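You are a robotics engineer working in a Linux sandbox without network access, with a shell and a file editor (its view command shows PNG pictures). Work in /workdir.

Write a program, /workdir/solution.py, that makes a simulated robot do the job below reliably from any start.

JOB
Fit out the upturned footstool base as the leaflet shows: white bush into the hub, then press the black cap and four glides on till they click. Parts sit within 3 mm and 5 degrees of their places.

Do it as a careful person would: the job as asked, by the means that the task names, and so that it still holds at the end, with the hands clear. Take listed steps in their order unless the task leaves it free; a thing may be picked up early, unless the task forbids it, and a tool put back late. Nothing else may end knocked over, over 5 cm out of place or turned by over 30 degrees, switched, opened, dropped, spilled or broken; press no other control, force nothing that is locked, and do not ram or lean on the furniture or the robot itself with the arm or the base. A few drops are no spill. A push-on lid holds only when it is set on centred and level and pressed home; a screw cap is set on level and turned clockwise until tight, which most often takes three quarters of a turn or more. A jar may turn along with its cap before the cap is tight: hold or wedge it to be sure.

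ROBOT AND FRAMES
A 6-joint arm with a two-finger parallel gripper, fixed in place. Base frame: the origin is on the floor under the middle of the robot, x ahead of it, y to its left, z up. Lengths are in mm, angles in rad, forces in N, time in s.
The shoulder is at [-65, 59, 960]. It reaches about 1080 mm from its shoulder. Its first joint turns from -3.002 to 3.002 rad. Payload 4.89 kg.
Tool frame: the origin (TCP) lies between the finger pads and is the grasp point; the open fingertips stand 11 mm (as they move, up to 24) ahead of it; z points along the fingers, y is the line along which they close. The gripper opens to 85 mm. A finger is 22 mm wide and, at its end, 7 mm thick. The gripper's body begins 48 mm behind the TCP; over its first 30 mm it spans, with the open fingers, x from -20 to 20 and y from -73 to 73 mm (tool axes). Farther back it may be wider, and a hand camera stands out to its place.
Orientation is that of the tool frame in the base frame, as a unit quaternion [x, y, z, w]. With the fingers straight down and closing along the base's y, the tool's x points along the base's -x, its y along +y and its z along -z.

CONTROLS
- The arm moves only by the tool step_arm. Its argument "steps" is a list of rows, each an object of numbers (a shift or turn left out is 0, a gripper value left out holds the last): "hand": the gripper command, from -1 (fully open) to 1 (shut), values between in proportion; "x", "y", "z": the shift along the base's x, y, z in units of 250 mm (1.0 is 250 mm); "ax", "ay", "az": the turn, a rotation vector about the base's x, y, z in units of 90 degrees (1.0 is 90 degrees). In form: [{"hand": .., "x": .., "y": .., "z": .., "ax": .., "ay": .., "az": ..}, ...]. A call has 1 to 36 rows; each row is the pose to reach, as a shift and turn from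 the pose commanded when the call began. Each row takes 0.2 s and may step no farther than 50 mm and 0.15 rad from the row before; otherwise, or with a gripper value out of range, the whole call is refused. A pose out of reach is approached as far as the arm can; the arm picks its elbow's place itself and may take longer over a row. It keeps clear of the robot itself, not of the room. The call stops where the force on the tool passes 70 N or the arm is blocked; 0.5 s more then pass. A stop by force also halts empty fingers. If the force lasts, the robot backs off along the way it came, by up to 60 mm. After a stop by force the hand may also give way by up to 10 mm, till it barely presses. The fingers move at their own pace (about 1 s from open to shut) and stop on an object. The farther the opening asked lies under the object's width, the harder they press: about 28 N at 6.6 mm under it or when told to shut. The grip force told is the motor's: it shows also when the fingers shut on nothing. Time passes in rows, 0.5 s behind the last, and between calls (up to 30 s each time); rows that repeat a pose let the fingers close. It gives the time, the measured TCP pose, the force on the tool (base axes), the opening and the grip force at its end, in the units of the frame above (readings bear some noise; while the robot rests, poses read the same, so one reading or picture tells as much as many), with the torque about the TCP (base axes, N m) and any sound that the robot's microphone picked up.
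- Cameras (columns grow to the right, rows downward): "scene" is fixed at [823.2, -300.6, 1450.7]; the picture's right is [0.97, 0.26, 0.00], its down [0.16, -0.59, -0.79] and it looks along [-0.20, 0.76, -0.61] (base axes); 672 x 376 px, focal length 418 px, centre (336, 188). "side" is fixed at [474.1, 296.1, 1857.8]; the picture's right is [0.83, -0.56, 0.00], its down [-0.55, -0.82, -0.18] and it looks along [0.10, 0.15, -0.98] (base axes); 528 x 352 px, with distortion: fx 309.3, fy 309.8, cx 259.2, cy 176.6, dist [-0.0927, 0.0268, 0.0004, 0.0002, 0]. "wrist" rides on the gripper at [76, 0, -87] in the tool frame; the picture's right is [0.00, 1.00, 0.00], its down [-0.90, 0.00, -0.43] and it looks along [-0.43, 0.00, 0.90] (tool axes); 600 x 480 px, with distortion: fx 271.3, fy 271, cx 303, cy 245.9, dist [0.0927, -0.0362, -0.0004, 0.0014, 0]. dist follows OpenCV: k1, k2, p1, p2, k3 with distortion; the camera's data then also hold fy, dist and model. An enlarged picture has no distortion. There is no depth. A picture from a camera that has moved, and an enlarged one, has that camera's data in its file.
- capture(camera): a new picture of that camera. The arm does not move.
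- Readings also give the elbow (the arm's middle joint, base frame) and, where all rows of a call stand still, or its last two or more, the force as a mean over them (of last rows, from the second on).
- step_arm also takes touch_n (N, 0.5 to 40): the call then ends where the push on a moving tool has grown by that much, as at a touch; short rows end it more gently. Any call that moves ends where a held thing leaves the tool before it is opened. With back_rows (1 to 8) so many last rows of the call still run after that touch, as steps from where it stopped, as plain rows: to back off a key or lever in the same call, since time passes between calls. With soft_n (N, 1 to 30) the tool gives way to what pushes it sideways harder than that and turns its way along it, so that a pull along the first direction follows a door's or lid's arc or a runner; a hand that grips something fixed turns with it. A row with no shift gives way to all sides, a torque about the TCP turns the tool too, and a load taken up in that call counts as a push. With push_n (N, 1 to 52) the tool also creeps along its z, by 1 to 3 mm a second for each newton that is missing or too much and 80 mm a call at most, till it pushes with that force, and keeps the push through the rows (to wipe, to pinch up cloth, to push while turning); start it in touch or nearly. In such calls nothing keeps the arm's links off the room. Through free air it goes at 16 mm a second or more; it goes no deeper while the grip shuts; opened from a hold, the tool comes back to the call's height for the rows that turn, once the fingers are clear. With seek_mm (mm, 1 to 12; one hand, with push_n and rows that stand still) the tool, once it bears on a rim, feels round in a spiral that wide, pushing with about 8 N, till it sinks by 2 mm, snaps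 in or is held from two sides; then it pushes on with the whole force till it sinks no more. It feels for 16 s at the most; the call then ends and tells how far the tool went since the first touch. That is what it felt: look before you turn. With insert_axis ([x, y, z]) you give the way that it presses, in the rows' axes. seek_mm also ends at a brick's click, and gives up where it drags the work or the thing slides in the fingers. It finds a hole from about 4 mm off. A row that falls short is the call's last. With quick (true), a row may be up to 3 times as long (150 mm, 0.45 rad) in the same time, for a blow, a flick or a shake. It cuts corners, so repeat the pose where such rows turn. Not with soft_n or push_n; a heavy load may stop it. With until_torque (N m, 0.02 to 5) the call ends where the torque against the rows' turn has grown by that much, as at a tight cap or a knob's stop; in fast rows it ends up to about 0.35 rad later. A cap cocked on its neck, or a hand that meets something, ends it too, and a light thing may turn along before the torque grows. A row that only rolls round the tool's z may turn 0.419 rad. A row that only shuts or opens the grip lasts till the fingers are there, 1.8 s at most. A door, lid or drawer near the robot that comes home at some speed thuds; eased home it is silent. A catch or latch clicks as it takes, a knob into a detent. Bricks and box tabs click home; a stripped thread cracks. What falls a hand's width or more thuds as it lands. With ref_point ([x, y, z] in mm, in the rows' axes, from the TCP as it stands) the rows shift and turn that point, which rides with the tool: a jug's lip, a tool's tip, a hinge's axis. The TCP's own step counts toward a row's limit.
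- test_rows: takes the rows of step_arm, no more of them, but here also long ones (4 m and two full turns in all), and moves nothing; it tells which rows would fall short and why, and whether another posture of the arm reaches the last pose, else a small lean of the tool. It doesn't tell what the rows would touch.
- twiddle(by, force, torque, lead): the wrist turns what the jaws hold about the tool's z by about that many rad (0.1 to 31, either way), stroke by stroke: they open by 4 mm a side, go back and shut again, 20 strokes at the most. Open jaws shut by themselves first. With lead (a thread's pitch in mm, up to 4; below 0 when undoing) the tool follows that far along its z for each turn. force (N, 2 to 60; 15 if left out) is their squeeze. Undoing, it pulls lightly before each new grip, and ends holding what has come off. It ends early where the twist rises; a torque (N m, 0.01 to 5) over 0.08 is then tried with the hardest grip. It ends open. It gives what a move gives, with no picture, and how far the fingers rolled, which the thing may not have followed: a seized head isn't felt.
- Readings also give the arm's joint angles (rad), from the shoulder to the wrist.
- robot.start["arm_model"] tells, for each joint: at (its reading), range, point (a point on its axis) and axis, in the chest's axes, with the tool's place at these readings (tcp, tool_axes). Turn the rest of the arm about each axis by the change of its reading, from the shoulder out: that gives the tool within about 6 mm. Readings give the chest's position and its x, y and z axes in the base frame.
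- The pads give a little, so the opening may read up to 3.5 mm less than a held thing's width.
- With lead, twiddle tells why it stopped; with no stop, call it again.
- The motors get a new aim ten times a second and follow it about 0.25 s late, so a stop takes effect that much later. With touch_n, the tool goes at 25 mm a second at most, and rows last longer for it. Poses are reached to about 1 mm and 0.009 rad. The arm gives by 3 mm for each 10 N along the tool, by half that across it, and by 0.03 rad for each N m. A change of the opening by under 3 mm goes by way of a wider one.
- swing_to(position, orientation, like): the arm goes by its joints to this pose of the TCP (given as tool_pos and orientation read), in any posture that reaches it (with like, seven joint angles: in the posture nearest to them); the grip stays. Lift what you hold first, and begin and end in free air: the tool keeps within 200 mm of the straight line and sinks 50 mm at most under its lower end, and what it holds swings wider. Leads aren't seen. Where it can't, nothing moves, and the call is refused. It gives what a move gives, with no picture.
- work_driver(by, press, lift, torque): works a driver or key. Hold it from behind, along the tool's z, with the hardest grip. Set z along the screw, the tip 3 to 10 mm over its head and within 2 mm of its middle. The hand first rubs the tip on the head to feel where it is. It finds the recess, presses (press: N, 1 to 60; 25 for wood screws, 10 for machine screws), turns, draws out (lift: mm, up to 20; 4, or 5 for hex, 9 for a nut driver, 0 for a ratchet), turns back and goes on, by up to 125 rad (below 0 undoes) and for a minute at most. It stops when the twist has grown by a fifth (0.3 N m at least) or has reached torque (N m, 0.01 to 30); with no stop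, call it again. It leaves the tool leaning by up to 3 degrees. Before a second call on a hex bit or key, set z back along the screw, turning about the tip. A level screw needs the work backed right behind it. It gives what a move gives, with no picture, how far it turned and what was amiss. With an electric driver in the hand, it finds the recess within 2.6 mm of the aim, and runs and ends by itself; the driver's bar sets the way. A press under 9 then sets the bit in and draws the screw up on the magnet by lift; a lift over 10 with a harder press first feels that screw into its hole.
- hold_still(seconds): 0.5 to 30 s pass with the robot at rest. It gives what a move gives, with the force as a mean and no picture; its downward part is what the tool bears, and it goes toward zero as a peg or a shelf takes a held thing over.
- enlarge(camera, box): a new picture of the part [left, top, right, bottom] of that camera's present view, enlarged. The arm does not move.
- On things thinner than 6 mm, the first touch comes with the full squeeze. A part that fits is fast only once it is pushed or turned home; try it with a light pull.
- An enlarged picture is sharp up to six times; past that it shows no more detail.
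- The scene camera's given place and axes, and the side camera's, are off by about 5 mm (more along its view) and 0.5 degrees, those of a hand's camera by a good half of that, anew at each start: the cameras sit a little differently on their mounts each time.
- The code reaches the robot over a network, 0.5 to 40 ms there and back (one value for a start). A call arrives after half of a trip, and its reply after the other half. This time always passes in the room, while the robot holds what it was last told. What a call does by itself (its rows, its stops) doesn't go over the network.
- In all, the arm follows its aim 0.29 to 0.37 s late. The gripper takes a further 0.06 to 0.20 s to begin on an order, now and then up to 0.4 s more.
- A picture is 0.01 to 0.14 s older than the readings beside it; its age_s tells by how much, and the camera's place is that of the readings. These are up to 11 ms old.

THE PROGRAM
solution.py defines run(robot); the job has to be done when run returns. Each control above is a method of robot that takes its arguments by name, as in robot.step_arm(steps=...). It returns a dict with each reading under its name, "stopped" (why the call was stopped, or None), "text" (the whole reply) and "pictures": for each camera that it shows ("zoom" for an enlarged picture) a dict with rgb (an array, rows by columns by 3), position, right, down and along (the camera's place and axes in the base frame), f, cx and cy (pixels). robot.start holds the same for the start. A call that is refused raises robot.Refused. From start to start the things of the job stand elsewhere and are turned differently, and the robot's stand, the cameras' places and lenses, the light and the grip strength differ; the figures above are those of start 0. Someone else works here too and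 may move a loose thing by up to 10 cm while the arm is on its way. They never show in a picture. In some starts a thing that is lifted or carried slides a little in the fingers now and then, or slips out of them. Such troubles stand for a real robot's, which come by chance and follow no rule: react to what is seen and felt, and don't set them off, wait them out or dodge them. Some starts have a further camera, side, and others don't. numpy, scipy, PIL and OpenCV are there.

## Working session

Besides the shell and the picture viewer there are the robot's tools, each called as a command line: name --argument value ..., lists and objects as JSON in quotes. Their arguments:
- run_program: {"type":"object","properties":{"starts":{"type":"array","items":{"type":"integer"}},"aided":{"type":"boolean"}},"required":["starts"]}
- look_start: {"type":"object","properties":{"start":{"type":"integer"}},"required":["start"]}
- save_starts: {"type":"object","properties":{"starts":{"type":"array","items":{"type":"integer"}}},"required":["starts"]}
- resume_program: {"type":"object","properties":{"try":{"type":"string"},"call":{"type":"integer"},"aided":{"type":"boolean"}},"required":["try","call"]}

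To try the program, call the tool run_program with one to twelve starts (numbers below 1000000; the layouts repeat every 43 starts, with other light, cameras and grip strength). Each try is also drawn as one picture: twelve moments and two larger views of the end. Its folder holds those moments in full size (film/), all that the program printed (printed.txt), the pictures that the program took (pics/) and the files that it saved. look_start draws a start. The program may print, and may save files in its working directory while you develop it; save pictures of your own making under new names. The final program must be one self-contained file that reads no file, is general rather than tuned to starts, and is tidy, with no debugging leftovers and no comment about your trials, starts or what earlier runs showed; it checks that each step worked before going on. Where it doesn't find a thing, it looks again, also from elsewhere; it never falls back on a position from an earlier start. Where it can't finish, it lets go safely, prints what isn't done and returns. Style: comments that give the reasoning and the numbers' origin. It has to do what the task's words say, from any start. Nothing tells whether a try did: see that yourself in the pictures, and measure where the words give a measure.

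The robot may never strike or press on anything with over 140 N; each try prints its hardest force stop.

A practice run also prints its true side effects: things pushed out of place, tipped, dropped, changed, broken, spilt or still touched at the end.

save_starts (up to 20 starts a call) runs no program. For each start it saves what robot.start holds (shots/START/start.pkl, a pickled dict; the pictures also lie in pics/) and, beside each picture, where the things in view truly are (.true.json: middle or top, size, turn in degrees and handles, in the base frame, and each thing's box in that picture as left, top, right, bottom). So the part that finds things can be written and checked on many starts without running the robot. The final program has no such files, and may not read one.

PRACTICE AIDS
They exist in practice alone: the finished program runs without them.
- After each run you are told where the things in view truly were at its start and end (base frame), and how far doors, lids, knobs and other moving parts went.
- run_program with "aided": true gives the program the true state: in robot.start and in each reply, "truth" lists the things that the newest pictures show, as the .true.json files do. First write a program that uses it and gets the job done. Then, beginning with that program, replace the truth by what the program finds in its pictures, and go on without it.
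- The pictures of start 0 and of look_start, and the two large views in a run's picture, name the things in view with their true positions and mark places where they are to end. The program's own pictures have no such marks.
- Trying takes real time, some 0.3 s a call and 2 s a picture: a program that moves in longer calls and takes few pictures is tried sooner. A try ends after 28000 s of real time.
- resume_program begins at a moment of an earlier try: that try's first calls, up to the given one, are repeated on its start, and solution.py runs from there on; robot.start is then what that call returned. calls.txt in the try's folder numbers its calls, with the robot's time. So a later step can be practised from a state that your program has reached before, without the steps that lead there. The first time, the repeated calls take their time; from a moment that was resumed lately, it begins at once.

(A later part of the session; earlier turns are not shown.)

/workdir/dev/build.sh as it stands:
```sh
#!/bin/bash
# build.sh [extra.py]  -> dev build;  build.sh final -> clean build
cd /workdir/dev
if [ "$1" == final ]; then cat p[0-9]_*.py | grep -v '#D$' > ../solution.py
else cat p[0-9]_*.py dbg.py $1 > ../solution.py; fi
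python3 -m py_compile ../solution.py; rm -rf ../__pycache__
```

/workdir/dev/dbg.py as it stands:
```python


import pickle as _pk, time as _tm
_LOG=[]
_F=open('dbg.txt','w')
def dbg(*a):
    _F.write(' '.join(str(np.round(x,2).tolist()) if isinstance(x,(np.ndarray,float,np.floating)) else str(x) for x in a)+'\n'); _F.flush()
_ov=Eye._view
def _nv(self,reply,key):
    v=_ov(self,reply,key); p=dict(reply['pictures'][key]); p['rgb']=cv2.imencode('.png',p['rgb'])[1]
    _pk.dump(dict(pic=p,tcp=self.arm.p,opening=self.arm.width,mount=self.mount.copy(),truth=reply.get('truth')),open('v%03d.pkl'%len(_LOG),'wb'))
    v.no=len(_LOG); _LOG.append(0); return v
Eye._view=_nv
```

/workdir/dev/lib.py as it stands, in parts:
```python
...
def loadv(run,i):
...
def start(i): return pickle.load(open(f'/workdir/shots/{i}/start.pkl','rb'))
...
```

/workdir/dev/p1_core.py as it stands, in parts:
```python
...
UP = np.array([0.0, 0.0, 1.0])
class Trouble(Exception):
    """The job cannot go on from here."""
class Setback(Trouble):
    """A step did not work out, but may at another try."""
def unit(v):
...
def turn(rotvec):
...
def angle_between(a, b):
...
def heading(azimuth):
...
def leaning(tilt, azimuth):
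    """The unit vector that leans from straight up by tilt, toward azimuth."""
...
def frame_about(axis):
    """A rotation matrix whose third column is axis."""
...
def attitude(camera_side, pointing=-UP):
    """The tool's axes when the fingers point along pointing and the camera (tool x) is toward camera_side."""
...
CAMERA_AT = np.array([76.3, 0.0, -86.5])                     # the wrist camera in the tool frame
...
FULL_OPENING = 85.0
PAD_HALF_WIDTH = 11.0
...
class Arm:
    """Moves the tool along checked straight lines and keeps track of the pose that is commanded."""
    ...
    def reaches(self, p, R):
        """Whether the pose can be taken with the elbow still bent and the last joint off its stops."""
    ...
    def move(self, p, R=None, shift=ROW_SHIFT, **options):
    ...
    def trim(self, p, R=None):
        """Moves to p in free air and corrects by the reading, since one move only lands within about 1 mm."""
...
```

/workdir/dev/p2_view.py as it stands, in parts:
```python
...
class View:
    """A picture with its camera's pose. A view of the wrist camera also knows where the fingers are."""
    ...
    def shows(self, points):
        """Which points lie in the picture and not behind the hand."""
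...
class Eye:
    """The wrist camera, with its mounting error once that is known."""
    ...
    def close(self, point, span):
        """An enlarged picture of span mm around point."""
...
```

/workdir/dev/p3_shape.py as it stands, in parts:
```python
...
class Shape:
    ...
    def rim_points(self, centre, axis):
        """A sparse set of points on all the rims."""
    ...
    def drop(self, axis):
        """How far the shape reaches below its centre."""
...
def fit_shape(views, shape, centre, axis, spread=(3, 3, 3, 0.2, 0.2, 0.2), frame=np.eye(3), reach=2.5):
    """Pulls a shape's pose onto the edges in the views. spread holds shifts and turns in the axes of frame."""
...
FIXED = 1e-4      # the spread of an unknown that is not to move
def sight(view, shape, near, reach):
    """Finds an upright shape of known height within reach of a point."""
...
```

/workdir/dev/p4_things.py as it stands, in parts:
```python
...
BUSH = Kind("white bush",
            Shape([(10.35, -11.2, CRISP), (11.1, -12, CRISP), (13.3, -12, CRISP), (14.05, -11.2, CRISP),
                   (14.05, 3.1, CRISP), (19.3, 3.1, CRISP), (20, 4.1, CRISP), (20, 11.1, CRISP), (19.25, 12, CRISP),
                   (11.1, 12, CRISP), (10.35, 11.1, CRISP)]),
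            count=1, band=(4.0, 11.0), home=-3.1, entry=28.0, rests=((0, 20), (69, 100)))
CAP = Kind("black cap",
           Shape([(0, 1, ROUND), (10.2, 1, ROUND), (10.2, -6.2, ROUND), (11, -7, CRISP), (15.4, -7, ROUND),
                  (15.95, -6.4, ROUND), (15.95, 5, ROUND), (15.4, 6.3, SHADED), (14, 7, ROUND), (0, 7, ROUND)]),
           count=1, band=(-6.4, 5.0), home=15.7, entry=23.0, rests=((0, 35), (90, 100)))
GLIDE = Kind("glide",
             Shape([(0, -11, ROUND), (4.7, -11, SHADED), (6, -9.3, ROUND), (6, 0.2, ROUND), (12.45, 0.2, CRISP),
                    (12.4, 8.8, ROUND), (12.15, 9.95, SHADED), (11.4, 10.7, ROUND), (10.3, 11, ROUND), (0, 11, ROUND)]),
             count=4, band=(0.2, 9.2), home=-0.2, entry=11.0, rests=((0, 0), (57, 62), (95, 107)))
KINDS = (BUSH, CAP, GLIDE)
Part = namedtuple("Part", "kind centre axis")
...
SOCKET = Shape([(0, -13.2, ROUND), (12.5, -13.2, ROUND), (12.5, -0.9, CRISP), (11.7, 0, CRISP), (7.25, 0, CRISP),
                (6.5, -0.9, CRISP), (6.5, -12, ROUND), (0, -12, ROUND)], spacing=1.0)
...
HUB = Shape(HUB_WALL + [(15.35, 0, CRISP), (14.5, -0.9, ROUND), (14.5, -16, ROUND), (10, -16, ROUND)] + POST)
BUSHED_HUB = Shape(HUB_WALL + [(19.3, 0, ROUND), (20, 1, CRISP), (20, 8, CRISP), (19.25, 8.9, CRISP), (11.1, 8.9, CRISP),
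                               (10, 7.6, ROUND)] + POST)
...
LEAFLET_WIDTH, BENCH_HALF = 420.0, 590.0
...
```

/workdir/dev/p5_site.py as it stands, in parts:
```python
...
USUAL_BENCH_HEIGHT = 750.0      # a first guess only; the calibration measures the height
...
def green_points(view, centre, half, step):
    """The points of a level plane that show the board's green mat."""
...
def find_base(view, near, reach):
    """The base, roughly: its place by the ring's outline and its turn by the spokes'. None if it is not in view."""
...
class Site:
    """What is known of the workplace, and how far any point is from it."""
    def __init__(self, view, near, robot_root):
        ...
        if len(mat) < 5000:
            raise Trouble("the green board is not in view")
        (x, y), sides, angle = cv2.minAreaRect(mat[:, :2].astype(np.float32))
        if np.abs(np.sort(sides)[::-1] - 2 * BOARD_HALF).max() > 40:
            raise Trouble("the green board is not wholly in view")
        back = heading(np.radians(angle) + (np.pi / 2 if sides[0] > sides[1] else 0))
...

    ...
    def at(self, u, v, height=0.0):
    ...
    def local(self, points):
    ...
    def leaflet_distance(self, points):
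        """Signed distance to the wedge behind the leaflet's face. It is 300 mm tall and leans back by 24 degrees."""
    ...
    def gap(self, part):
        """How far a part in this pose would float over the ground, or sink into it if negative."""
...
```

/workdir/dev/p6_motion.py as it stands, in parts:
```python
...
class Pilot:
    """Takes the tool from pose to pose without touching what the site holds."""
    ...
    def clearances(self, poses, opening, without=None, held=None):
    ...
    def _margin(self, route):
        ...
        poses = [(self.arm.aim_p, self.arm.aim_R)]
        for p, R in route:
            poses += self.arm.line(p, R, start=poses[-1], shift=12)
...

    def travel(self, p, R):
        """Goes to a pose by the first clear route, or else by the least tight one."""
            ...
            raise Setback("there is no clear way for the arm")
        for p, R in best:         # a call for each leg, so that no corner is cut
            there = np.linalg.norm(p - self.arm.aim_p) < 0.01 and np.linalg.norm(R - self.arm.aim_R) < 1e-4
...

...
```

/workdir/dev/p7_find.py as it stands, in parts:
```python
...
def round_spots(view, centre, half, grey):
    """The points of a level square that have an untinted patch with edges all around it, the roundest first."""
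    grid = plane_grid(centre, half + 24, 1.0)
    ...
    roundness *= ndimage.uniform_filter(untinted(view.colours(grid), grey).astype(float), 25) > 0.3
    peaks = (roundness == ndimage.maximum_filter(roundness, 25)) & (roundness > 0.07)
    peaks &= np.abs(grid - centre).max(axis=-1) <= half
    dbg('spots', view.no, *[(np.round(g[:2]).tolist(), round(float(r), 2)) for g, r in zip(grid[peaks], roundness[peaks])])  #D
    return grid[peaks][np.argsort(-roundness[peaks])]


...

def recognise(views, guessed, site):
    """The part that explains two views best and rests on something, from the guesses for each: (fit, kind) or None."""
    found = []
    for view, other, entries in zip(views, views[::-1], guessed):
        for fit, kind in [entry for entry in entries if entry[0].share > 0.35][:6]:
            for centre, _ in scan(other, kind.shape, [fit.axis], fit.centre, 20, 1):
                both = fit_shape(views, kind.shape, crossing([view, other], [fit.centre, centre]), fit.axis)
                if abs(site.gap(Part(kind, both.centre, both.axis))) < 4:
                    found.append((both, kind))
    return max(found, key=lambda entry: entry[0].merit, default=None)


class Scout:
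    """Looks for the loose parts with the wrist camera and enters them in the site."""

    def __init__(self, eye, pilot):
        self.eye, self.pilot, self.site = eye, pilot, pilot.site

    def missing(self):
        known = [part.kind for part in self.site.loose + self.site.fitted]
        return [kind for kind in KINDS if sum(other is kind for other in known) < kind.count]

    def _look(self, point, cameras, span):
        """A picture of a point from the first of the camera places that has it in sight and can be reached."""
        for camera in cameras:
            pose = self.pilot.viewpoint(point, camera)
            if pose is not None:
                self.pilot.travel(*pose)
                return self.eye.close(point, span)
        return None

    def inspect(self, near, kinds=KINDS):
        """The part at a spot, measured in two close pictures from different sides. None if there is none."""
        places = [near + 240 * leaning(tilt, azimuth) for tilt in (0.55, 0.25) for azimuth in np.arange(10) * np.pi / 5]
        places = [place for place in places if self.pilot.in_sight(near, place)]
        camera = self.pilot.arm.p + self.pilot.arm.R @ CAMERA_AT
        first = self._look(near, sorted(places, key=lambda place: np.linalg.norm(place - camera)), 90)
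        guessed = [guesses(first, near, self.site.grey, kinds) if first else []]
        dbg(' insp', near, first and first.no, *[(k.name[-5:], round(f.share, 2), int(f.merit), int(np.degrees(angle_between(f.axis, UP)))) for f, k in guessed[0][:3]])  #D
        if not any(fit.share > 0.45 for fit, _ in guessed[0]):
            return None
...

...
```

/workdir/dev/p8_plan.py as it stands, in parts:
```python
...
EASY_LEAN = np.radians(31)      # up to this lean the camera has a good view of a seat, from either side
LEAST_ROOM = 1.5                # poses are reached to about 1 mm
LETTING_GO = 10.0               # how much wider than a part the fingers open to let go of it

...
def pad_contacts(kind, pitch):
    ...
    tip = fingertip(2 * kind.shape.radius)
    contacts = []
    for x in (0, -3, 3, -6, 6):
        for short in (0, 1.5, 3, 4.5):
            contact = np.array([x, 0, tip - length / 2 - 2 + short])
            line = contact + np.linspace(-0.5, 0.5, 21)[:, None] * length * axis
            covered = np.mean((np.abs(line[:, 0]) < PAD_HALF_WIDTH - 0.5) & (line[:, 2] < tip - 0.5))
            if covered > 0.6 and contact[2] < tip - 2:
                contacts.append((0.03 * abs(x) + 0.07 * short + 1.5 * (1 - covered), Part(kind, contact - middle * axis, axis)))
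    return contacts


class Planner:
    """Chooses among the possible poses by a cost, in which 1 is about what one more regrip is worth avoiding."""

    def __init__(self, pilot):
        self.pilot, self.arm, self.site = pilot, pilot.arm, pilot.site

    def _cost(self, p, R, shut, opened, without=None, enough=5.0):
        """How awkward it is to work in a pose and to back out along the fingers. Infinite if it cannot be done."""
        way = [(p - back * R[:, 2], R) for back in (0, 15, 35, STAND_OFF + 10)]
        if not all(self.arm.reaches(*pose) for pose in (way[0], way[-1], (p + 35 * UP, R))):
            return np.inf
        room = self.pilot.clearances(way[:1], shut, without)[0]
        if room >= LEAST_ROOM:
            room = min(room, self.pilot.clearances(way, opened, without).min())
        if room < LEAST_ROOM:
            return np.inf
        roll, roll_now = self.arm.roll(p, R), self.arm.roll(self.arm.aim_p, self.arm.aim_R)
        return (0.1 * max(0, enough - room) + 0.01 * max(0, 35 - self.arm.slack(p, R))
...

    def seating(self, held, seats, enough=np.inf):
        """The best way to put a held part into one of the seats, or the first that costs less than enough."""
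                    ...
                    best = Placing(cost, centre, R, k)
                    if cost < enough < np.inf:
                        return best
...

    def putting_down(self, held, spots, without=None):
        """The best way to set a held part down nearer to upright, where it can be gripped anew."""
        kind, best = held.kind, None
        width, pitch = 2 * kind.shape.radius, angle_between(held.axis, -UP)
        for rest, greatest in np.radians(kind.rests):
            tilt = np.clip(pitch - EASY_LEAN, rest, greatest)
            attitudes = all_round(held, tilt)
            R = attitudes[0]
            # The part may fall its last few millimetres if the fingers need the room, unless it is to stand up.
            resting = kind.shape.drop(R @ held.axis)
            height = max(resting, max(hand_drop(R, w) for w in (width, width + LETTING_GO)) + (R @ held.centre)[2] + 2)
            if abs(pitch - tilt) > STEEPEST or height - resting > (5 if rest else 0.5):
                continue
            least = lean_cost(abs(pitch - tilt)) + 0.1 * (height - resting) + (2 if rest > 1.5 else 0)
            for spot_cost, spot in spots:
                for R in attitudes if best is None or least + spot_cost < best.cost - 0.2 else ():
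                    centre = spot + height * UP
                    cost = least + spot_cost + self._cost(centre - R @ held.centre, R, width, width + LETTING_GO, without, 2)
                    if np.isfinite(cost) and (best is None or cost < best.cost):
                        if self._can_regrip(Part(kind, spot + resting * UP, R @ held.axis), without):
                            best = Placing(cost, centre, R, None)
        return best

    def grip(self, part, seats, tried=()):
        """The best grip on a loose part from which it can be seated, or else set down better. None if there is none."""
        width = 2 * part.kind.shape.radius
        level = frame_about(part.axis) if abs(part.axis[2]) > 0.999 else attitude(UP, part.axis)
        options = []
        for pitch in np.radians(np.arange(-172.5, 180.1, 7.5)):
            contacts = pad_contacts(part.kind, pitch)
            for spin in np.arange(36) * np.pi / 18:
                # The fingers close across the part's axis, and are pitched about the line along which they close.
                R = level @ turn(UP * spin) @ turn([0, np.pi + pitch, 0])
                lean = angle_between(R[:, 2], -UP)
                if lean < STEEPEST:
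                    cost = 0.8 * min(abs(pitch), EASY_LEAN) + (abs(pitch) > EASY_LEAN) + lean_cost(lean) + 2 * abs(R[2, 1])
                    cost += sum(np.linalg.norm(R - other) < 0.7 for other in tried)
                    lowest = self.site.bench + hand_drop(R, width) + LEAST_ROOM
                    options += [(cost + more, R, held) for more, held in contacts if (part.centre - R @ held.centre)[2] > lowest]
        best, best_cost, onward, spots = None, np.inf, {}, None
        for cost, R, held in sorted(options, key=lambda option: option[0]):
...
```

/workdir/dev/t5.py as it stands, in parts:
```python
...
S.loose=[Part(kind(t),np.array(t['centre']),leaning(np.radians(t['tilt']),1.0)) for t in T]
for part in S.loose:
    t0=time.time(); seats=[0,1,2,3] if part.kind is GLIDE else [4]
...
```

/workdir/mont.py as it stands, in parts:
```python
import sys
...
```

```bash
cd /workdir/dev; cat > ed.py <<'E'
def sub(f,a,b):
    s=open('/workdir/dev/'+f).read(); assert s.count(a)==1,(f,a,s.count(a)); open('/workdir/dev/'+f,'w').write(s.replace(a,b))
def between(f,a,b,new):
    s=open('/workdir/dev/'+f).read(); i=s.index(a); j=s.index(b,i) if b else len(s); open('/workdir/dev/'+f,'w').write(s[:i]+new+s[j:])
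E
python3 - <<'E'
from ed import *
between('p8_plan.py','    contacts = []\n','class Planner','''    contacts = []
    for x in (0, -3, 3, -5.5, 5.5, -7.5, 7.5):
        for short in np.linspace(0, length / 2, 5):
            contact = np.array([x, 0, tip - length / 2 - 2 + short])
            line = contact + np.linspace(-0.5, 0.5, 21)[:, None] * length * axis
            covered = np.mean((np.abs(line[:, 0]) < PAD_HALF_WIDTH - 0.5) & (line[:, 2] < tip - 0.5))
            if covered > 0.6:
                contacts.append((0.03 * abs(x) + 0.07 * short + 1.5 * (1 - covered), Part(kind, contact - middle * axis, axis)))
    return contacts


def ways_down(held):
    """The ways to set a held part down on level ground: (cost, its tilt, its centre's height when it is let go)."""
    width, pitch = 2 * held.kind.shape.radius, angle_between(held.axis, -UP)
    ways = []
    for rest, greatest in np.radians(held.kind.rests):
        tilt = np.clip(pitch - EASY_LEAN, rest, greatest)
        R = righted(attitude(heading(0)), held, tilt)
        resting = held.kind.shape.drop(R @ held.axis)
        # The part may fall its last few millimetres if the fingers need the room, unless it is to stand up.
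        fall = max(0, max(hand_drop(R, w) for w in (width, width + LETTING_GO)) + (R @ held.centre)[2] + 2 - resting)
        if abs(pitch - tilt) < STEEPEST and fall < (5 if rest else 0.5):
            # Each grip that is still to come counts: one from a slant, two from flat on the side.
            ways.append(((3 if rest > 1.5 else 1.5) + lean_cost(abs(pitch - tilt)) + 0.1 * fall, tilt, resting + fall))
    return sorted(ways)


''')
between('p8_plan.py','    def putting_down(',None,'''    def putting_down(self, held, spots, without=None):
        """The best way to set a held part down nearer to upright, where it can be gripped anew."""
        width, best = 2 * held.kind.shape.radius, None
        for way_cost, tilt, height in ways_down(held):
            for spot_cost, spot in spots:
                for R in all_round(held, tilt) if best is None or way_cost + spot_cost < best.cost - 0.2 else ():
                    part = Part(held.kind, spot + height * UP, R @ held.axis)
                    cost = way_cost + spot_cost + self._cost(part.centre - R @ held.centre, R, width, width + LETTING_GO, without, 2)
                    if cost < (best.cost if best else np.inf) and self._can_regrip(part, without):
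                        best = Placing(cost, part.centre, R, None)
        return best

    def _grips(self, part, tried):
        """Grips on a part that keep the hand off the bench: (cost so far as it is quickly told, attitude, held part)."""
        width = 2 * part.kind.shape.radius
        level = frame_about(part.axis) if abs(part.axis[2]) > 0.999 else attitude(UP, part.axis)
        grips = []
        for pitch in np.radians(np.arange(-172.5, 180.1, 7.5)):
            # The fingers close across the part's axis, and are pitched about the line along which they close.
            attitudes = [level @ turn(UP * spin) @ turn([0, np.pi + pitch, 0]) for spin in np.arange(48) * np.pi / 24]
            attitudes = [R for R in attitudes if -R[2, 2] > np.cos(STEEPEST)]
            contacts = [(cost + (0.8 * abs(pitch) if abs(pitch) < EASY_LEAN else min(ways_down(held) + [(np.inf,)])[0]), held)
                        for cost, held in (pad_contacts(part.kind, pitch) if attitudes else ())]
            for R in attitudes:
                cost = lean_cost(np.arccos(min(1, -R[2, 2]))) + 1.5 * abs(R[2, 1])
                cost += sum(np.linalg.norm(R - other) < 0.7 for other in tried)
                lowest = self.site.bench + hand_drop(R, width) + self.least_room
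                grips += [(cost + more, R, held) for more, held in contacts
                          if np.isfinite(more) and part.centre[2] - R[2] @ held.centre > lowest]
        return sorted(grips, key=lambda grip: grip[0])

    def grip(self, part, seats, tried=()):
        """The best grip on a loose part from which it can be seated, or else set down better. None if there is none."""
        width = 2 * part.kind.shape.radius
        best, best_cost, spots = None, np.inf, None
        onward = {}           # for each pose in the hand, what the step after the grip adds to the cost
        for cost, R, held in self._grips(part, tried):
            if cost > best_cost - 0.1:
                break
            p = part.centre - R @ held.centre
            for extra, opening in ((0, width + 16), (0.3, width + 8)):
                total = cost + extra + self._cost(p, R, width, opening, part, enough=3.5)
                if np.isfinite(total):
                    break
            if total < best_cost and id(held) not in onward:
                direct = angle_between(held.axis, -UP) < EASY_LEAN
                if direct and self.seating(held, seats, enough=np.inf):
                    onward[id(held)] = 0.0
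                else:
                    spots = spots or self.free_spots(part)
                    placing = self.putting_down(held, spots, part)
                    counted = spots[0][0] + ways_down(held)[0][0] if placing and not direct else 0
                    onward[id(held)] = placing.cost - counted if placing else np.inf
            if total + onward.get(id(held), 0) < best_cost:
                best, best_cost = Grip(p, R, opening), total + onward[id(held)]
        return best
''')
sub('p8_plan.py','def seating(self, held, seats, enough=np.inf):','def seating(self, held, seats, enough=0.0):')
sub('p8_plan.py','if cost < enough < np.inf:','if cost < enough:')
sub('p8_plan.py','''        if room >= LEAST_ROOM:''','''        if room >= self.least_room:''')
sub('p8_plan.py','''        if room < LEAST_ROOM:''','''        if room < self.least_room:''')
sub('p8_plan.py','''LEAST_ROOM = 1.5                # poses are reached to about 1 mm
''','')
sub('p8_plan.py','''    def __init__(self, pilot):
        self.pilot, self.arm, self.site = pilot, pilot.arm, pilot.site
''','''    def __init__(self, pilot, least_room=1.5):
        self.pilot, self.arm, self.site = pilot, pilot.arm, pilot.site
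        self.least_room = least_room          # poses are reached to about 1 mm
''')
sub('p8_plan.py','in which 1 is about what one more regrip is worth avoiding','in which one more regrip counts 1.5')
sub('t5.py',"for part in S.loose:","S.loose=[p._replace(centre=p.centre-UP*S.gap(p)) for p in S.loose]\nfor part in S.loose:")
E
for r in 011_start6 011_start37 011_start42; do python3 t5.py $r | grep -v 'press 0.0' | grep -v 'tilt 0.0 lean 0.0'; done
```

```text
black cap [193. 161.   7.] tilt 0.0 lean 23.0 cam -0.38 held [ 7.23 -0.   18.87] [-0.38  0.   -0.92] 48 | 4 0.0 [ 1.  0. 90.] 0.0 t 10.5 0.1 0.0
glide [-321.  116.   -0.] tilt 57.0 lean 17.0 cam -0.19 held [ 7.34 -0.   23.31] [-0.92 -0.   -0.38] 41 | None 2.28 [ 160. -110.   10.] 57.0 t 4.7 0.0 0.4
black cap [317. -73.   9.] tilt 35.0 lean 6.0 cam 0.08 held [-0.35 -0.   16.06] [-0.5   0.   -0.87] 48 | 4 0.0 [-0.  1. 90.] 0.0 t 1.2 0.1 0.0
glide [-369.   58.    0.] tilt 180.0 lean 38.0 cam -0.61 held [ 4.64  0.   16.66] [0.61 0.   0.79] 41 | None 4.28 [-380. -110.    6.] 107.0 t 3.0 0.0 0.9
black cap [320.  -7.   4.] tilt 27.0 lean 27.0 cam 0.42 held [-5.5  -0.   15.96] [-0.  0. -1.] 48 | 4 0.0 [-0. -0. 90.] 0.0 t 2.9 0.2 0.0
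glide [-335.  -70.    2.] tilt 95.0 lean 12.0 cam 0.22 held [ 4.66 -0.   17.62] [-0.99  0.   -0.13] 41 | None 1.91 [260.  90.  10.] 57.0 t 1.8 0.0 0.6
glide [ 238. -150.   11.] tilt 0.0 lean 15.0 cam -0.26 held [ 1.22 -0.   21.55] [-0.26  0.   -0.97] 41 | 3 0.18 [ 97.  97. 102.] 0.0 t 0.5 1.0 0.0
```

```bash
cd /workdir/dev; python3 - <<'E'
from ed import *
sub('p7_find.py','''"""The points of a level square that have an untinted patch with edges all around it, the roundest first."""''','''"""The points of a level square that have an untinted patch with edges all around it: (roundness, point)."""''')
sub('p7_find.py','(roundness > 0.07)','(roundness > 0.1)')
sub('p7_find.py','    return grid[peaks][np.argsort(-roundness[peaks])]','    return list(zip(roundness[peaks], grid[peaks]))')
between('p7_find.py','def recognise(',None,'''def recognise(views, guessed, site):
    """The part that explains all views best and rests on something, from the guesses for each: (fit, kind) or None."""
    found = []
    for k, (view, entries) in enumerate(zip(views, guessed)):
        other = views[k - 1]
        for fit, kind in [entry for entry in entries if entry[0].share > 0.35][:6]:
            for centre, _ in scan(other, kind.shape, [fit.axis], fit.centre, 20, 1):
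                joint = fit_shape(views, kind.shape, crossing([view, other], [fit.centre, centre]), fit.axis)
                if abs(site.gap(Part(kind, joint.centre, joint.axis))) < 4:
                    found.append((joint, kind))
    return max(found, key=lambda entry: entry[0].merit, default=None)


class Scout:
    """Looks for the loose parts with the wrist camera and enters them in the site."""

    def __init__(self, eye, pilot):
        self.eye, self.pilot, self.site = eye, pilot, pilot.site

    def missing(self):
        known = [part.kind for part in self.site.loose + self.site.fitted]
        return [kind for kind in KINDS if sum(other is kind for other in known) < kind.count]

    def _look(self, point, cameras, span):
        """A picture of a point from the first of the camera places that can be reached."""
        for camera in cameras:
            pose = self.pilot.viewpoint(point, camera)
            if pose is not None and self.pilot.route(*pose):
                self.pilot.travel(*pose)
                return self.eye.close(point, span)
        return None

    def inspect(self, near, kinds):
        """The part at a spot, measured in close pictures from two sides, or more if in doubt. None if there is none."""
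        places = [near + 240 * leaning(tilt, azimuth) for tilt in (0.55, 0.25) for azimuth in np.arange(10) * np.pi / 5]
        places = np.array([place for place in places if self.pilot.in_sight(near, place)]).reshape(-1, 3)
        order = np.argsort(np.linalg.norm(places - self.pilot.arm.p - self.pilot.arm.R @ CAMERA_AT, axis=1))
        views, guessed, fit = [], [], None
        for enough in (None, 0.68, 0.62, 0.55):          # with each further view, less of the outline will do
            view = self._look(near, places[order], 90)
            if view is None:
                break
            views.append(view)
            guessed.append(guesses(view, near, self.site.grey, kinds))
            dbg(' insp', near, view.no, *[(k.name[-5:], round(f.share, 2), int(f.merit), int(np.degrees(angle_between(f.axis, UP)))) for f, k in guessed[-1][:3]])  #D
            if enough is None:
                if not any(guess.share > 0.45 for guess, _ in guessed[0]):
                    return None
                near = guessed[0][0][0].centre
            else:
                fit, kind = recognise(views, guessed, self.site) or (None, None)
                dbg('   both', *([] if fit is None else (kind.name, fit.centre, np.degrees(angle_between(fit.axis, UP)), fit.share, fit.merit, dtruth(view, fit))))  #D
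                if fit is None or not 0.45 < fit.share < enough:
                    break
                near = fit.centre
            apart = np.min([angle_between(places - near, view.position - near) for view in views], axis=0)
            order = [k for k in np.argsort(np.abs(apart - 0.9)) if apart[k] > 0.3]
        if fit is None or fit.share < 0.55:
            return None
        # A part that is so nearly upright or upside down rests on its flat face.
        part = Part(kind, fit.centre, UP * np.sign(fit.axis[2]) if abs(fit.axis[2]) > np.cos(0.15) else fit.axis)
        return part._replace(centre=part.centre - UP * np.clip(self.site.gap(part), -1.5, 1.5))

    def examine(self, spot):
        """Enters the part at a spot, if there is one that is not known yet. Returns whether there was."""
        part = self.inspect(spot, KINDS)
        if part is None or any(np.linalg.norm(part.centre - other.centre) < 12 for other in self.site.loose):
            return False
        if part.kind not in self.missing():
            # There cannot be more parts than the job has, so one of those known has been moved. It will be found again.
            self.site.loose = [other for other in self.site.loose if other.kind is not part.kind]
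        self.site.loose.append(part)
        return True

    def _accounted_for(self, spot, camera):
        """Whether a spot is off the bench, or what shows there is a known part, a seat or the leaflet."""
        u, v, _ = self.site.local(spot)
        known = np.array([self.site.base.seat(k) for k in range(5)] + [part.centre for part in self.site.loose])
        sight_line = unit(camera - spot)
        return (v < -215 or abs(u) > BENCH_HALF or np.linalg.norm(np.cross(known - spot, sight_line), axis=1).min() < 18
                or self.site.leaflet_distance(spot + np.arange(0, 300, 10.0)[:, None] * sight_line).min() < -3)

    def search(self, near):
        """Goes over the bench tile by tile, from near outward and then again from other sides, till none is missing."""
        site = self.site
        tiles = [site.at(u, v, 8) for u in (-540, -360, -180, 0, 180, 360, 540) for v in (-100, 90, 280)]
        tiles.sort(key=lambda tile: np.linalg.norm(tile - near))
        inner = [tile for tile in tiles if abs(site.local(tile)[0]) < 400 and site.local(tile)[1] < 200]
        outer = [tile for tile in tiles if not any(tile is other for other in inner)]
        for slant in ((0, -0.1), (0, -0.55), (0.5, -0.2), (-0.5, -0.2)):
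            for group in (inner, outer):
                faint, empty = [], []
                for tile in group:
                    inward = unit((self.pilot.arm.root - tile) * [1, 1, 0])
                    cameras = [tile + 360 * unit(np.array([*slant, 1]) @ site.axes + k * inward) for k in (0, 0.25, 0.5, 0.8)]
                    view = self._look(tile, cameras, 290) if self.missing() else None
                    for roundness, spot in round_spots(view, tile, 125, site.grey) if view else ():
                        faint.append((roundness, spot, view.position))
                    # Parts are seldom less round than 0.27 and stains seldom more; fainter spots wait for the last tile.
                    faint.sort(key=lambda entry: entry[0])
                    while self.missing() and faint and (faint[-1][0] > 0.27 or tile is group[-1]) and len(empty) < 12:
                        _, spot, camera = faint.pop()
                        if not self._accounted_for(spot, camera) and all(np.linalg.norm(spot - e) > 10 for e in empty):
                            if not self.examine(spot):
                                empty.append(spot)
''')
between('p6_motion.py','    def travel(','        for p, R in best:','''    def route(self, p, R):
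        """The first clear route to a pose, or else the least tight one. None if all of them touch something."""
        best, best_margin = None, -np.inf
        for route in self._routes(p, R):
            margin = self._margin(route)
            if margin > best_margin:
                best, best_margin = route, margin
            if margin >= 0:
                break
        return best

    def travel(self, p, R, route=None):
        route = route or self.route(p, R)
        if route is None:
            raise Setback("there is no clear way for the arm")
''')
sub('p6_motion.py','for p, R in best:  ','for p, R in route:  ')
sub('p7_find.py','''            if pose is not None and self.pilot.route(*pose):
                self.pilot.travel(*pose)
''','''            route = pose and self.pilot.route(*pose)
            if route:
                self.pilot.travel(*pose, route)
''')
E
cat > p9_job.py <<'E'


# ------------------------------------------------------------------------------------------------------------- the job

OVERVIEW = 440.0          # from this height the wrist camera shows the whole board, and the hand clears the leaflet
PRESS_FORCES = (14, 24, 36)


class Job:
    def __init__(self, robot):
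        self.arm = Arm(robot)
        self.eye = Eye(self.arm)
        self.site = self.pilot = self.scout = self.planner = None
        self.done = []            # (kind, seat) for each part that is fitted and checked
        self.failed_grips = []    # (where, attitude)

    # -- getting to know the workplace

    def _board_guesses(self):
        """Where the board may lie: where a fixed camera shows green, and failing that anywhere around the robot."""
        for name, picture in self.arm.robot.start["pictures"].items():
            if name != "wrist":
                green = green_points(View(picture), UP * USUAL_BENCH_HEIGHT, 1300, 5.0)
                if len(green) > 800:
                    yield green.mean(axis=0)
        for azimuth in (0, 0.6, 1.2, 1.8, -0.6, -1.2, -1.8):
            yield self.arm.root * [1, 1, 0] + 650 * heading(azimuth) + UP * USUAL_BENCH_HEIGHT

    def _find_site(self):
        """Looks down on the board from high above, and finds the base on it."""
        arm = self.arm
        arm.move([*arm.p[:2], max(arm.p[2], USUAL_BENCH_HEIGHT + OVERVIEW - 60)])
        for near in self._board_guesses():
            for _ in range(3):
                if not arm.move(*overhead(arm, near, OVERVIEW, arm.root - near)):
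                    raise Trouble("the arm was stopped on its way to the board")
                view = self.eye.whole()
                try:
                    site = Site(view, near, arm.root)
                    site.base = find_base(view, site.origin, 110)
                    if site.base is not None:
                        return site
                except Setback:
                    pass
                green = green_points(view, near, 600, 4.0)
                if len(green) < 300:
                    break
                near = green.mean(axis=0)
        raise Trouble("the board with the base on it was not found")

    def _seat_pictures(self, poses):
        """Close pictures of the seats from over the hub; poses holds (turn of the hand, height, lean)."""
        views, base = [], self.site.base
        for azimuth, height, lean in poses:
            self.pilot.travel(*overhead(self.arm, base.seat(4), height, turn(UP * azimuth) @ (self.arm.root - base.centre), lean))
            whole = self.eye.whole()
            views += [self.eye.close(base.seat(k), 90) for k in range(5) if whole.shows(SOCKET.rim_points(base.seat(k), UP)).all()]
        return views

    def set_up(self):
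        for twist in (0.0, 0.5, -0.5):
            self.site = self._find_site()
            self.pilot = Pilot(self.arm, self.site)
            poses = ((twist, 260, 0), (1.9 + twist, 110, 0), (twist - 1.9, 110, 0), (twist, 150, 0.45))
            calibrated = calibrate(self._seat_pictures(poses), self.site.base)
            if calibrated is not None:
                break
        else:
            raise Trouble("the base's sockets could not be measured")
        # With the camera's mount and the board's height known, the board's place comes out to a millimetre or two.
        self.eye.mount, base = calibrated
        self.pilot.travel(*overhead(self.arm, base.centre, OVERVIEW, -self.site.axes[1]))
        self.site = Site(self.eye.whole(), base.centre, self.arm.root)
        self.site.base = base
        self.pilot = Pilot(self.arm, self.site)
        self.scout, self.planner = Scout(self.eye, self.pilot), Planner(self.pilot)
        dbg('site', self.site.origin, self.site.axes[0], np.array(self.site.leaflet)); dsite(self.site)  #D
        self.scout.search(self.site.at(-300, -50))

    # -- picking up

    def _back_off(self, distance):
        """Draws the open fingers back along themselves."""
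        self.arm.move(self.arm.aim_p - distance * self.arm.aim_R[:, 2], shift=15)

    def _choose(self, kind, seats):
        """A loose part of a kind and the grip to take it with; those that stand upright and near come first."""
        if not any(part.kind is kind for part in self.site.loose):
            self.scout.search(self.arm.p)
        parts = [part for part in self.site.loose if part.kind is kind]
        if not parts:
            raise Trouble(f"a {kind.name} was not found")
        parts.sort(key=lambda part: np.linalg.norm(part.centre - self.arm.p))
        for planner in (self.planner, Planner(self.pilot, least_room=0.2)):
            for part in parts:
                tried = [R for where, R in self.failed_grips if np.linalg.norm(where - part.centre) < 10]
                grip = planner.grip(part, seats, tried)
                if grip is not None:
                    return part, grip
        self.site.loose = [part for part in self.site.loose if part.kind is not kind]
        raise Setback(f"the hand cannot get at a {kind.name}")

    def _look_again(self, part):
        """Forgets a part's pose and measures what lies there now."""
        self.site.loose = [other for other in self.site.loose if other is not part]
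        if not self.scout.examine(part.centre):
            self.scout.search(part.centre)

    def pick(self, kind, seats):
        arm, shape = self.arm, kind.shape
        part, (p, R, opening) = self._choose(kind, seats)
        dbg('PICK', kind.name, part.centre, 'tilt', np.degrees(angle_between(part.axis, UP)), 'lean', np.degrees(angle_between(R[:, 2], -UP)), 'cam', R[2, 0], 'held', in_tool(part, p, R).centre, opening)  #D
        arm.opening = opening
        self.pilot.travel(p - STAND_OFF * R[:, 2], R)
        view = self.eye.close(part.centre, 4.5 * shape.radius)
        fit = fit_shape([view], shape, part.centre, part.axis, (3, 3, FIXED, FIXED, FIXED, FIXED), frame_about(unit(part.centre - view.position)))
        dbg(' pre', view.no, fit.share, (fit.centre - part.centre) @ R, dtruth(view, fit))  #D
        if fit.share < 0.4 or np.linalg.norm(fit.centre - part.centre) > 2.5:
            self.failed_grips.append((part.centre, R))
            self._look_again(part)
            raise Setback(f"the {kind.name} is not where it was")
        reached = arm.move(p - 10 * R[:, 2], shift=8, touch_n=8) and arm.trim(p - 10 * R[:, 2])
        reached = reached and (arm.move(p, shift=3, touch_n=6) or np.linalg.norm(arm.p - p) < 2)
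        dbg(' at', reached, (arm.p - p) @ R, arm.force, arm.reply['stopped'])  #D
        if reached:
            arm.grip(2 * shape.radius - 9)          # the full squeeze comes at 6.6 mm under the part's width
            dbg(' grip', arm.width, arm.force, arm.reply['grasp_force'])  #D
        if not (reached and self._holds(kind)):
            self.failed_grips.append((part.centre, R))
            arm.grip(opening)
            self._back_off(STAND_OFF)
            self._look_again(part)
            raise Setback(f"the {kind.name} was not gripped")
        self.site.loose = [other for other in self.site.loose if other is not part]
        self.pilot.held = in_tool(part, arm.p, R)
        straight_up = self.pilot.clearances([(p + h * UP, R) for h in (8, 16, 24, 32)], arm.width).min() > 2
        if not arm.move(p + 32 * (UP if straight_up else -R[:, 2]), shift=10):
            raise Setback(f"the {kind.name} did not come up")

    def _holds(self, kind):
        """The pads give by up to 3.5 mm; a part that is askew or pinched by its stem reads otherwise."""
        return -3.5 < self.arm.width - 2 * kind.shape.radius < 1.5

    def look_in_hand(self):
        """Measures the held part anew, as it may have slid or swung. The pads keep its axis across their line."""
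        arm, kind = self.arm, self.pilot.held.kind
        near = in_world(self.pilot.held, arm.p, arm.aim_R)
        view = self.eye.close(near.centre, 4.5 * kind.shape.radius)
        axes = [turn(arm.aim_R[:, 1] * swing) @ near.axis for swing in np.radians(np.arange(-60, 61, 7.5))]
        starts = [near[1:]] + scan(view, kind.shape, axes, near.centre, 10, 3, unit(view.position - near.centre))
        fit = max((fit_shape([view], kind.shape, *start, (3, 1, 3, FIXED, 0.2, FIXED), arm.aim_R) for start in starts),
                  key=lambda fit: fit.merit)
        dbg(' hand', view.no, fit.share, 'moved', (fit.centre - near.centre) @ arm.aim_R, np.degrees(angle_between(fit.axis, near.axis)), 'tilt', np.degrees(angle_between(fit.axis, UP)), dtruth(view, fit))  #D
        if not self._holds(kind) or fit.share < 0.4:
            raise Setback(f"the {kind.name} does not show in the fingers")
        self.pilot.held = in_tool(Part(kind, fit.centre, fit.axis), arm.p, arm.aim_R)

    def _let_go(self):
        held, self.pilot.held = self.pilot.held, None
        self.arm.grip(2 * held.kind.shape.radius + LETTING_GO)
        self._back_off(STAND_OFF - 10)

    # -- setting down and seating

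    def put_down(self):
        """Sets the held part down on an open spot, nearer to upright than it was, and measures it there."""
        arm, held = self.arm, self.pilot.held
        placing = self.planner.putting_down(held, self.planner.free_spots(None))
        if placing is None:
            raise Trouble(f"there is no place to set the {held.kind.name} down")
        p = placing.centre - placing.R @ held.centre
        dbg('PUT', placing.centre, 'tilt', np.degrees(angle_between(placing.R @ held.axis, UP)), 'lean', np.degrees(angle_between(placing.R[:, 2], -UP)))  #D
        self.pilot.travel(p + 20 * UP, placing.R)
        arm.move(p - 0.5 * UP, shift=3, touch_n=3)
        dbg(' down', arm.p - p, arm.force, arm.reply['stopped'])  #D
        self._let_go()
        if not self.scout.examine(placing.centre):
            self.scout.search(placing.centre)

    def _sight_seat(self, k, shape):
        """Where a seat is, as the camera sees it from the present pose."""
        seat = self.site.base.seat(k)
        view = self.eye.close(seat, 4.5 * shape.radius)
        fit = sight(view, shape, seat, 8)
        dbg(' seat', view.no, k, fit.share, fit.centre - seat)  #D
        if fit.share < 0.4:
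            raise Setback("a seat is not where it was")
        return fit.centre

    def seat(self, placing):
        """Lines the held part up over its seat, lowers it in and lets go."""
        arm, kind, R = self.arm, self.pilot.held.kind, placing.R
        # Seat and part are measured with the hand in one attitude, so that the camera's own errors cancel.
        top = self.site.base.seat(placing.seat)
        self.pilot.travel(top + UP * kind.entry - R @ (self.pilot.held.centre + [8, 0, 45]), R)
        seat = self._sight_seat(placing.seat, {BUSH: HUB, CAP: BUSHED_HUB, GLIDE: SOCKET}[kind])
        self.look_in_hand()
        for _ in range(4):
            R = righted(R, self.pilot.held)
            above = seat + UP * (kind.entry + 6)
            if angle_between(R[:, 2], -UP) > EASY_LEAN + 0.15 or not arm.reaches(above - R @ self.pilot.held.centre, R):
                raise Setback(f"the {kind.name} has swung in the fingers")
            self.pilot.travel(above - R @ self.pilot.held.centre, R)
            arm.trim(above - R @ self.pilot.held.centre)
            self.look_in_hand()
            part = in_world(self.pilot.held, arm.p, R)
            if np.linalg.norm((part.centre - above)[:2]) < 1.0 and angle_between(part.axis, UP) < 0.06:
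                break
        goal = seat + placing.centre - top
        offset = part.centre - arm.p
        arm.move(goal - offset, shift=2, touch_n=5)
        depth = seat[2] + kind.entry - (arm.p + offset)[2]
        dbg(' in', 'depth', depth, 'off', arm.p + offset - goal, arm.force, arm.reply['stopped'], arm.clicks)  #D
        if not self._holds(kind) or depth < min(4.0, seat[2] + kind.entry - goal[2] - 1.5):
            arm.move(above - offset, shift=5)
            raise Setback(f"the {kind.name} did not go in")
        self._let_go()
        self.site.filled.append((kind, placing.seat))
        return seat

    def press(self, kind, k, seat):
        """Presses a seated part with the fingertips till it is home. Returns whether it is."""
        arm = self.arm
        # The bush only has to be pushed down, by its flange: the fingers stay clear of the post.
        opening = 2 * BUSHED_HUB.radius / 2 if kind is BUSH else 0
        R, tip = self.planner.pressing(kind, k, opening)
        home = seat + UP * (kind.home + kind.shape.high) - R @ tip
        arm.opening = opening
        self.pilot.travel(home + UP * (kind.entry - kind.home + 6 if kind is not BUSH else 20), R)
        arm.rest()
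        clicks = arm.clicks
        arm.move(home - 2 * UP, shift=3, touch_n=4)
        dbg(' touch', arm.p - home, arm.force, arm.reply['stopped'], arm.clicks)  #D
        for force in PRESS_FORCES:
            arm.move(np.array([*home[:2], home[2] - force / 1.75]), shift=2, touch_n=force)
            dbg(' press', force, arm.p - home, arm.force, arm.reply['stopped'], arm.clicks, arm.reply['text'][-60:].replace('\n', ' '))  #D
            if arm.clicks > clicks or kind is BUSH:
                break
        height = arm.p[2] - home[2]
        arm.move(home + 25 * UP, shift=10)
        return height < 1.5

    def fit(self, kind, seats):
        """Brings one part of a kind into one of the free seats."""
        for _ in range(14):
            try:
                free = [k for k in seats if (kind, k) not in self.site.filled]
                if self.pilot.held is None:
                    self.pick(kind, free)
                self.look_in_hand()
                placing = self.planner.seating(self.pilot.held, free)
                if placing is None:
                    self.put_down()
                    continue
                seat = self.seat(placing)
                if self.press(kind, placing.seat, seat):
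                    self.done.append((kind, placing.seat))
                    return
                raise Trouble("press")
            except Setback as setback:
                print("Trying again:", setback)
                dbg('SETBACK', setback)  #D
                if self.pilot.held is not None and not self._holds(kind):
                    self.pilot.held = None
                    self.arm.grip(FULL_OPENING)
        raise Trouble(f"the {kind.name} could not be fitted")


def run(robot):
    job = Job(robot)
    try:
        job.set_up()
        job.fit(BUSH, [4])
        job.fit(CAP, [4])
        for _ in range(GLIDE.count):
            job.fit(GLIDE, range(4))
    except Trouble as trouble:
        print("Not done:", trouble)
    job.arm.move(job.arm.aim_p + 80 * UP)
E
python3 - <<'E'
from ed import *
sub('p5_site.py','raise Trouble("the green board is not in view")','raise Setback("the green board is not in view")')
sub('p5_site.py','raise Trouble("the green board is not wholly in view")','raise Setback("the green board is not wholly in view")')
sub('dbg.py','v.no=len(_LOG);','v.no=len(_LOG); v.truth=reply.get("truth");')
E
cat >> dbg.py <<'E'
def dtruth(view,fit):
    T=[t for t in getattr(view,'truth',None) or [] if 'footstool' not in t['name']]
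    if not T: return ''
    t=min(T,key=lambda t:np.linalg.norm(fit.centre-t['centre']))
    return 'TRUE %s d=%s tilt %s'%(t['name'][-5:],np.round(fit.centre-t['centre'],1).tolist(),t['tilt'])
def dsite(site): _pk.dump(dict(site.__dict__,base=tuple(site.base)),open('site.pkl','wb'))
E
./build.sh
```

```text
(no output)
```

run_program --starts '[0]' --aided true

```text
start 0: the program ran to its end; ended at 479 s after 281 calls; force stops 0; side effects: fs cap is still touched; picture: runs/012_start0/film.png
truly, at the start (base frame, mm): white hub bush middle [398.0, 572.0, 763.0], turned -116.0 degrees; black post cap middle [752.0, 147.0, 758.0], turned -68.0 degrees; grey foot glide middle [471.0, 670.0, 751.0], turned 3.0 degrees; grey foot glide middle [573.0, 689.0, 762.0], turned -68.0 degrees; grey foot glide middle [725.0, 188.0, 762.0], turned 122.0 degrees; grey foot glide middle [683.0, 141.0, 751.0], turned -3.0 degrees
truly, at the end (base frame, mm): white hub bush middle [665.0, 410.0, 822.0], turned -144.0 degrees; black post cap middle [667.0, 412.0, 933.0], turned -160.0 degrees; grey foot glide middle [471.0, 670.0, 751.0], turned 3.0 degrees; grey foot glide middle [573.0, 689.0, 762.0], turned -68.0 degrees; grey foot glide middle [725.0, 188.0, 762.0], turned 122.0 degrees; grey foot glide middle [683.0, 141.0, 751.0], turned -3.0 degrees; footstool base middle [665.0, 410.0, 799.0], turned -45.0 degrees; footstool job board middle [665.0, 410.0, 753.0], turned -45.0 degrees; footstool leaflet middle [959.0, 574.0, 873.0], turned -44.0 degrees
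Trying again: the black cap has swung in the fingers
Trying again: the black cap has swung in the fingers
Not done: there is no place to set the black cap down
```

```bash
cd /workdir; grep -v '^spots' runs/012_start0/dbg.txt | cut -c1-190 | tail -50
```

```text
PUT [882.63, 262.8, 767.59] tilt 90.0 lean 46.49
 down [0.16, -1.08, 0.01] [-1.0, 0.0, -0.2] None
 insp [882.63, 262.8, 767.59] 53 ('k cap', np.float64(0.91), 40, 26) ('k cap', np.float64(0.83), 29, 0) ('k cap', np.float64(0.76), 25, 27)
 insp [888.67, 268.32, 765.97] 54 ('k cap', np.float64(0.99), 70, 27) ('k cap', np.float64(0.98), 69, 27) ('k cap', np.float64(0.94), 55, 0)
   both black cap [890.04, 273.65, 757.95] 0.66 0.87 79.0 TRUE t cap d=[0.0, 0.6, -0.1] tilt 0
PICK black cap [890.04, 273.65, 758.64] tilt 0.0 lean 0.0 cam -0.0 held [0.0, 0.0, 18.81] 47.9
 pre 55 0.87 [0.29, 0.15, 0.14] TRUE t cap d=[-0.3, 0.8, 0.5] tilt 0
 at True [0.04, -0.95, 0.05] [-0.7, -0.1, 0.9] None
 grip 31.8 [0.06, 0.06, 0.18] 22.5
 hand 56 0.89 moved [1.56, -0.08, -1.61] 43.69 tilt 43.69 TRUE t cap d=[-1.5, 0.5, 2.8] tilt 0
PUT [882.63, 262.8, 767.59] tilt 90.0 lean 46.31
 down [0.18, -1.19, 0.36] [-0.3, -0.2, -0.7] None
 insp [882.63, 262.8, 767.59] 57 ('k cap', np.float64(0.95), 45, 27) ('k cap', np.float64(0.87), 32, 0) ('k cap', np.float64(0.71), 23, 157)
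 insp [888.31, 267.92, 765.26] 58 ('k cap', np.float64(0.97), 61, 32) ('k cap', np.float64(0.96), 60, 28) ('k cap', np.float64(0.96), 57, 0)
   both black cap [889.68, 272.72, 758.1] 0.58 0.87 80.0 TRUE t cap d=[0.7, 0.7, 0.1] tilt 0
PICK black cap [889.68, 272.72, 758.64] tilt 0.0 lean 0.0 cam -0.0 held [0.0, 0.0, 18.81] 47.9
 pre 59 0.9 [0.22, 0.01, 0.11] TRUE t cap d=[0.5, 0.7, 0.5] tilt 0
 at True [-0.32, -0.22, 0.65] [-0.9, -0.5, -0.6] None
 grip 31.7 [-0.1, -0.04, 0.28] 27.5
 hand 60 0.91 moved [2.48, 0.31, 3.49] 26.21 tilt 26.21 TRUE t cap d=[-2.0, 0.8, 1.7] tilt 0
 seat 61 4 0.77 [0.23, 0.18, 0.0]
 hand 62 0.87 moved [-1.3, 0.25, 0.44] 1.46 tilt 1.46 TRUE t cap d=[-0.6, 0.1, 1.8] tilt 26
 hand 63 0.95 moved [-0.43, -0.44, -1.43] 16.39 tilt 16.39 TRUE t cap d=[0.5, 0.9, 2.4] tilt 27
SETBACK the black cap has swung in the fingers
 hand 64 0.95 moved [-0.15, 0.04, 0.32] 1.12 tilt 15.27 TRUE t cap d=[0.5, 1.0, 2.1] tilt 27
PUT [529.07, 644.64, 761.67] tilt 11.94 lean 31.0
 down [-0.43, -2.51, 7.23] [0.2, 1.3, 0.4] stopped in row 6: the force on the tool changed by as much as was asked; the commanded pose now lies on the row's line, as far along as the tool go
 insp [529.07, 644.64, 761.67] 65 ('k cap', np.float64(0.97), 65, 6) ('k cap', np.float64(0.94), 64, 19) ('k cap', np.float64(0.88), 54, 1)
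 insp [524.64, 641.84, 756.59] 66 ('k cap', np.float64(0.88), 54, 18) ('k cap', np.float64(0.81), 38, 0) ('k cap', np.float64(0.76), 32, 38)
   both black cap [524.87, 641.2, 758.42] 2.94 0.94 118.5 TRUE t cap d=[-0.1, 1.2, 0.4] tilt 0
PICK black cap [524.87, 641.2, 758.64] tilt 0.0 lean 0.0 cam -0.0 held [0.0, 0.0, 18.81] 47.9
 pre 67 0.98 [-0.07, -0.27, -0.03] TRUE t cap d=[-0.1, 0.9, 0.7] tilt 0
 at True [0.27, 0.7, 0.15] [-0.7, -0.6, 0.2] None
 grip 32.0 [-0.01, -0.04, 0.12] 23.7
 hand 68 0.87 moved [1.22, 1.01, -1.89] 42.83 tilt 42.83 TRUE t cap d=[-1.0, 0.9, 2.4] tilt 0
PUT [529.07, 644.64, 769.17] tilt 90.0 lean 47.17
 down [0.25, 1.08, -0.34] [-0.1, 0.4, -0.3] None
 insp [529.07, 644.64, 769.17] 69 ('k cap', np.float64(0.84), 33, 30) ('k cap', np.float64(0.72), 21, 20) ('k cap', np.float64(0.72), 20, 3)
 insp [539.79, 645.8, 766.04] 70 ('k cap', np.float64(0.97), 61, 27) ('k cap', np.float64(0.97), 61, 27) ('k cap', np.float64(0.9), 49, 1)
   both black cap [545.55, 645.67, 758.17] 0.19 0.81 65.5 TRUE t cap d=[0.6, 0.7, 0.2] tilt 0
PICK black cap [545.55, 645.67, 758.64] tilt 0.0 lean 0.0 cam -0.0 held [0.0, 0.0, 18.81] 47.9
 pre 71 0.98 [0.34, -0.03, 0.17] TRUE t cap d=[0.2, 0.6, 0.5] tilt 0
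 at True [0.65, 0.23, -0.25] [0.7, 0.5, 0.8] None
 grip 32.1 [0.09, 0.19, -0.05] 22.3
 hand 72 0.87 moved [0.21, 0.87, 0.99] 0.47 tilt 0.47 TRUE t cap d=[0.0, 0.8, -0.2] tilt 0
 seat 73 4 0.9 [0.09, -0.06, 0.0]
 hand 74 0.85 moved [2.84, 0.01, -1.71] 27.74 tilt 27.74 TRUE t cap d=[-1.6, 0.8, 1.9] tilt 1
 hand 75 0.94 moved [-1.09, 0.63, -0.64] 16.36 tilt 16.36 TRUE t cap d=[0.6, 1.0, 2.9] tilt 24
SETBACK the black cap has swung in the fingers
 hand 76 0.91 moved [0.77, 0.04, 0.5] 15.38 tilt 0.98 TRUE t cap d=[-0.3, 1.3, 2.8] tilt 24
```

```bash
cd /workdir; grep -v '^spots' runs/012_start0/dbg.txt | grep -A16 'PICK white' | cut -c1-200; cd dev; python3 - <<'E'
from lib import *
mont([loadv('012_start0',i).rgb for i in (56,60,62,72,74,75)],'../pics/a.png',3,500)
E
```

```text
PICK white bush [398.51, 572.51, 763.64] tilt 0.0 lean 0.0 cam -0.0 held [0.0, 0.0, 23.99] 56.0
 pre 42 0.99 [0.24, 0.41, 0.11] TRUE  bush d=[0.3, 0.9, 0.5] tilt 0
 at True [1.41, 0.39, -0.17] [0.0, -0.1, 0.5] None
 grip 39.7 [0.09, 0.15, 0.14] 27.5
 hand 43 0.89 moved [0.13, 0.84, 0.38] 0.25 tilt 0.25 TRUE  bush d=[0.8, 0.7, -0.1] tilt 1
 seat 44 4 0.9 [0.21, 0.03, 0.0]
 hand 45 0.88 moved [0.08, 0.29, 0.47] 0.01 tilt 0.01 TRUE  bush d=[1.0, 0.1, 0.3] tilt 0
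 hand 46 0.88 moved [0.46, 0.0, -0.02] 0.19 tilt 0.19 TRUE  bush d=[1.1, 0.5, -0.1] tilt 0
 in depth 27.44 off [-0.68, -0.21, 0.66] [2.1, 1.5, 0.8] None 0
 touch [-1.33, -0.63, -0.47] [-0.9, 0.4, 2.7] None 0
 press 14 [-0.93, -0.73, -0.57] [-2.6, -0.8, 13.6] None 0 , 0.0, 0.0004], [0.0, 1.0, 0.0002], [-0.0004, -0.0002, 1.0]]
PICK black cap [752.61, 147.89, 758.64] tilt 0.0 lean 0.0 cam -0.0 held [0.0, 0.0, 18.81] 47.9
 pre 47 0.8 [-0.02, -0.09, -0.01] TRUE t cap d=[0.5, 0.9, 0.6] tilt 0
 at True [-0.23, 0.26, 0.15] [0.0, 0.3, 0.4] None
 grip 31.6 [-0.1, -0.11, -0.15] 22.3
 hand 48 0.94 moved [0.63, -0.27, -0.31] 42.65 tilt 42.65 TRUE t cap d=[0.3, 1.4, 1.0] tilt 0
PUT [882.63, 262.8, 768.92] tilt 90.0 lean 47.35
```

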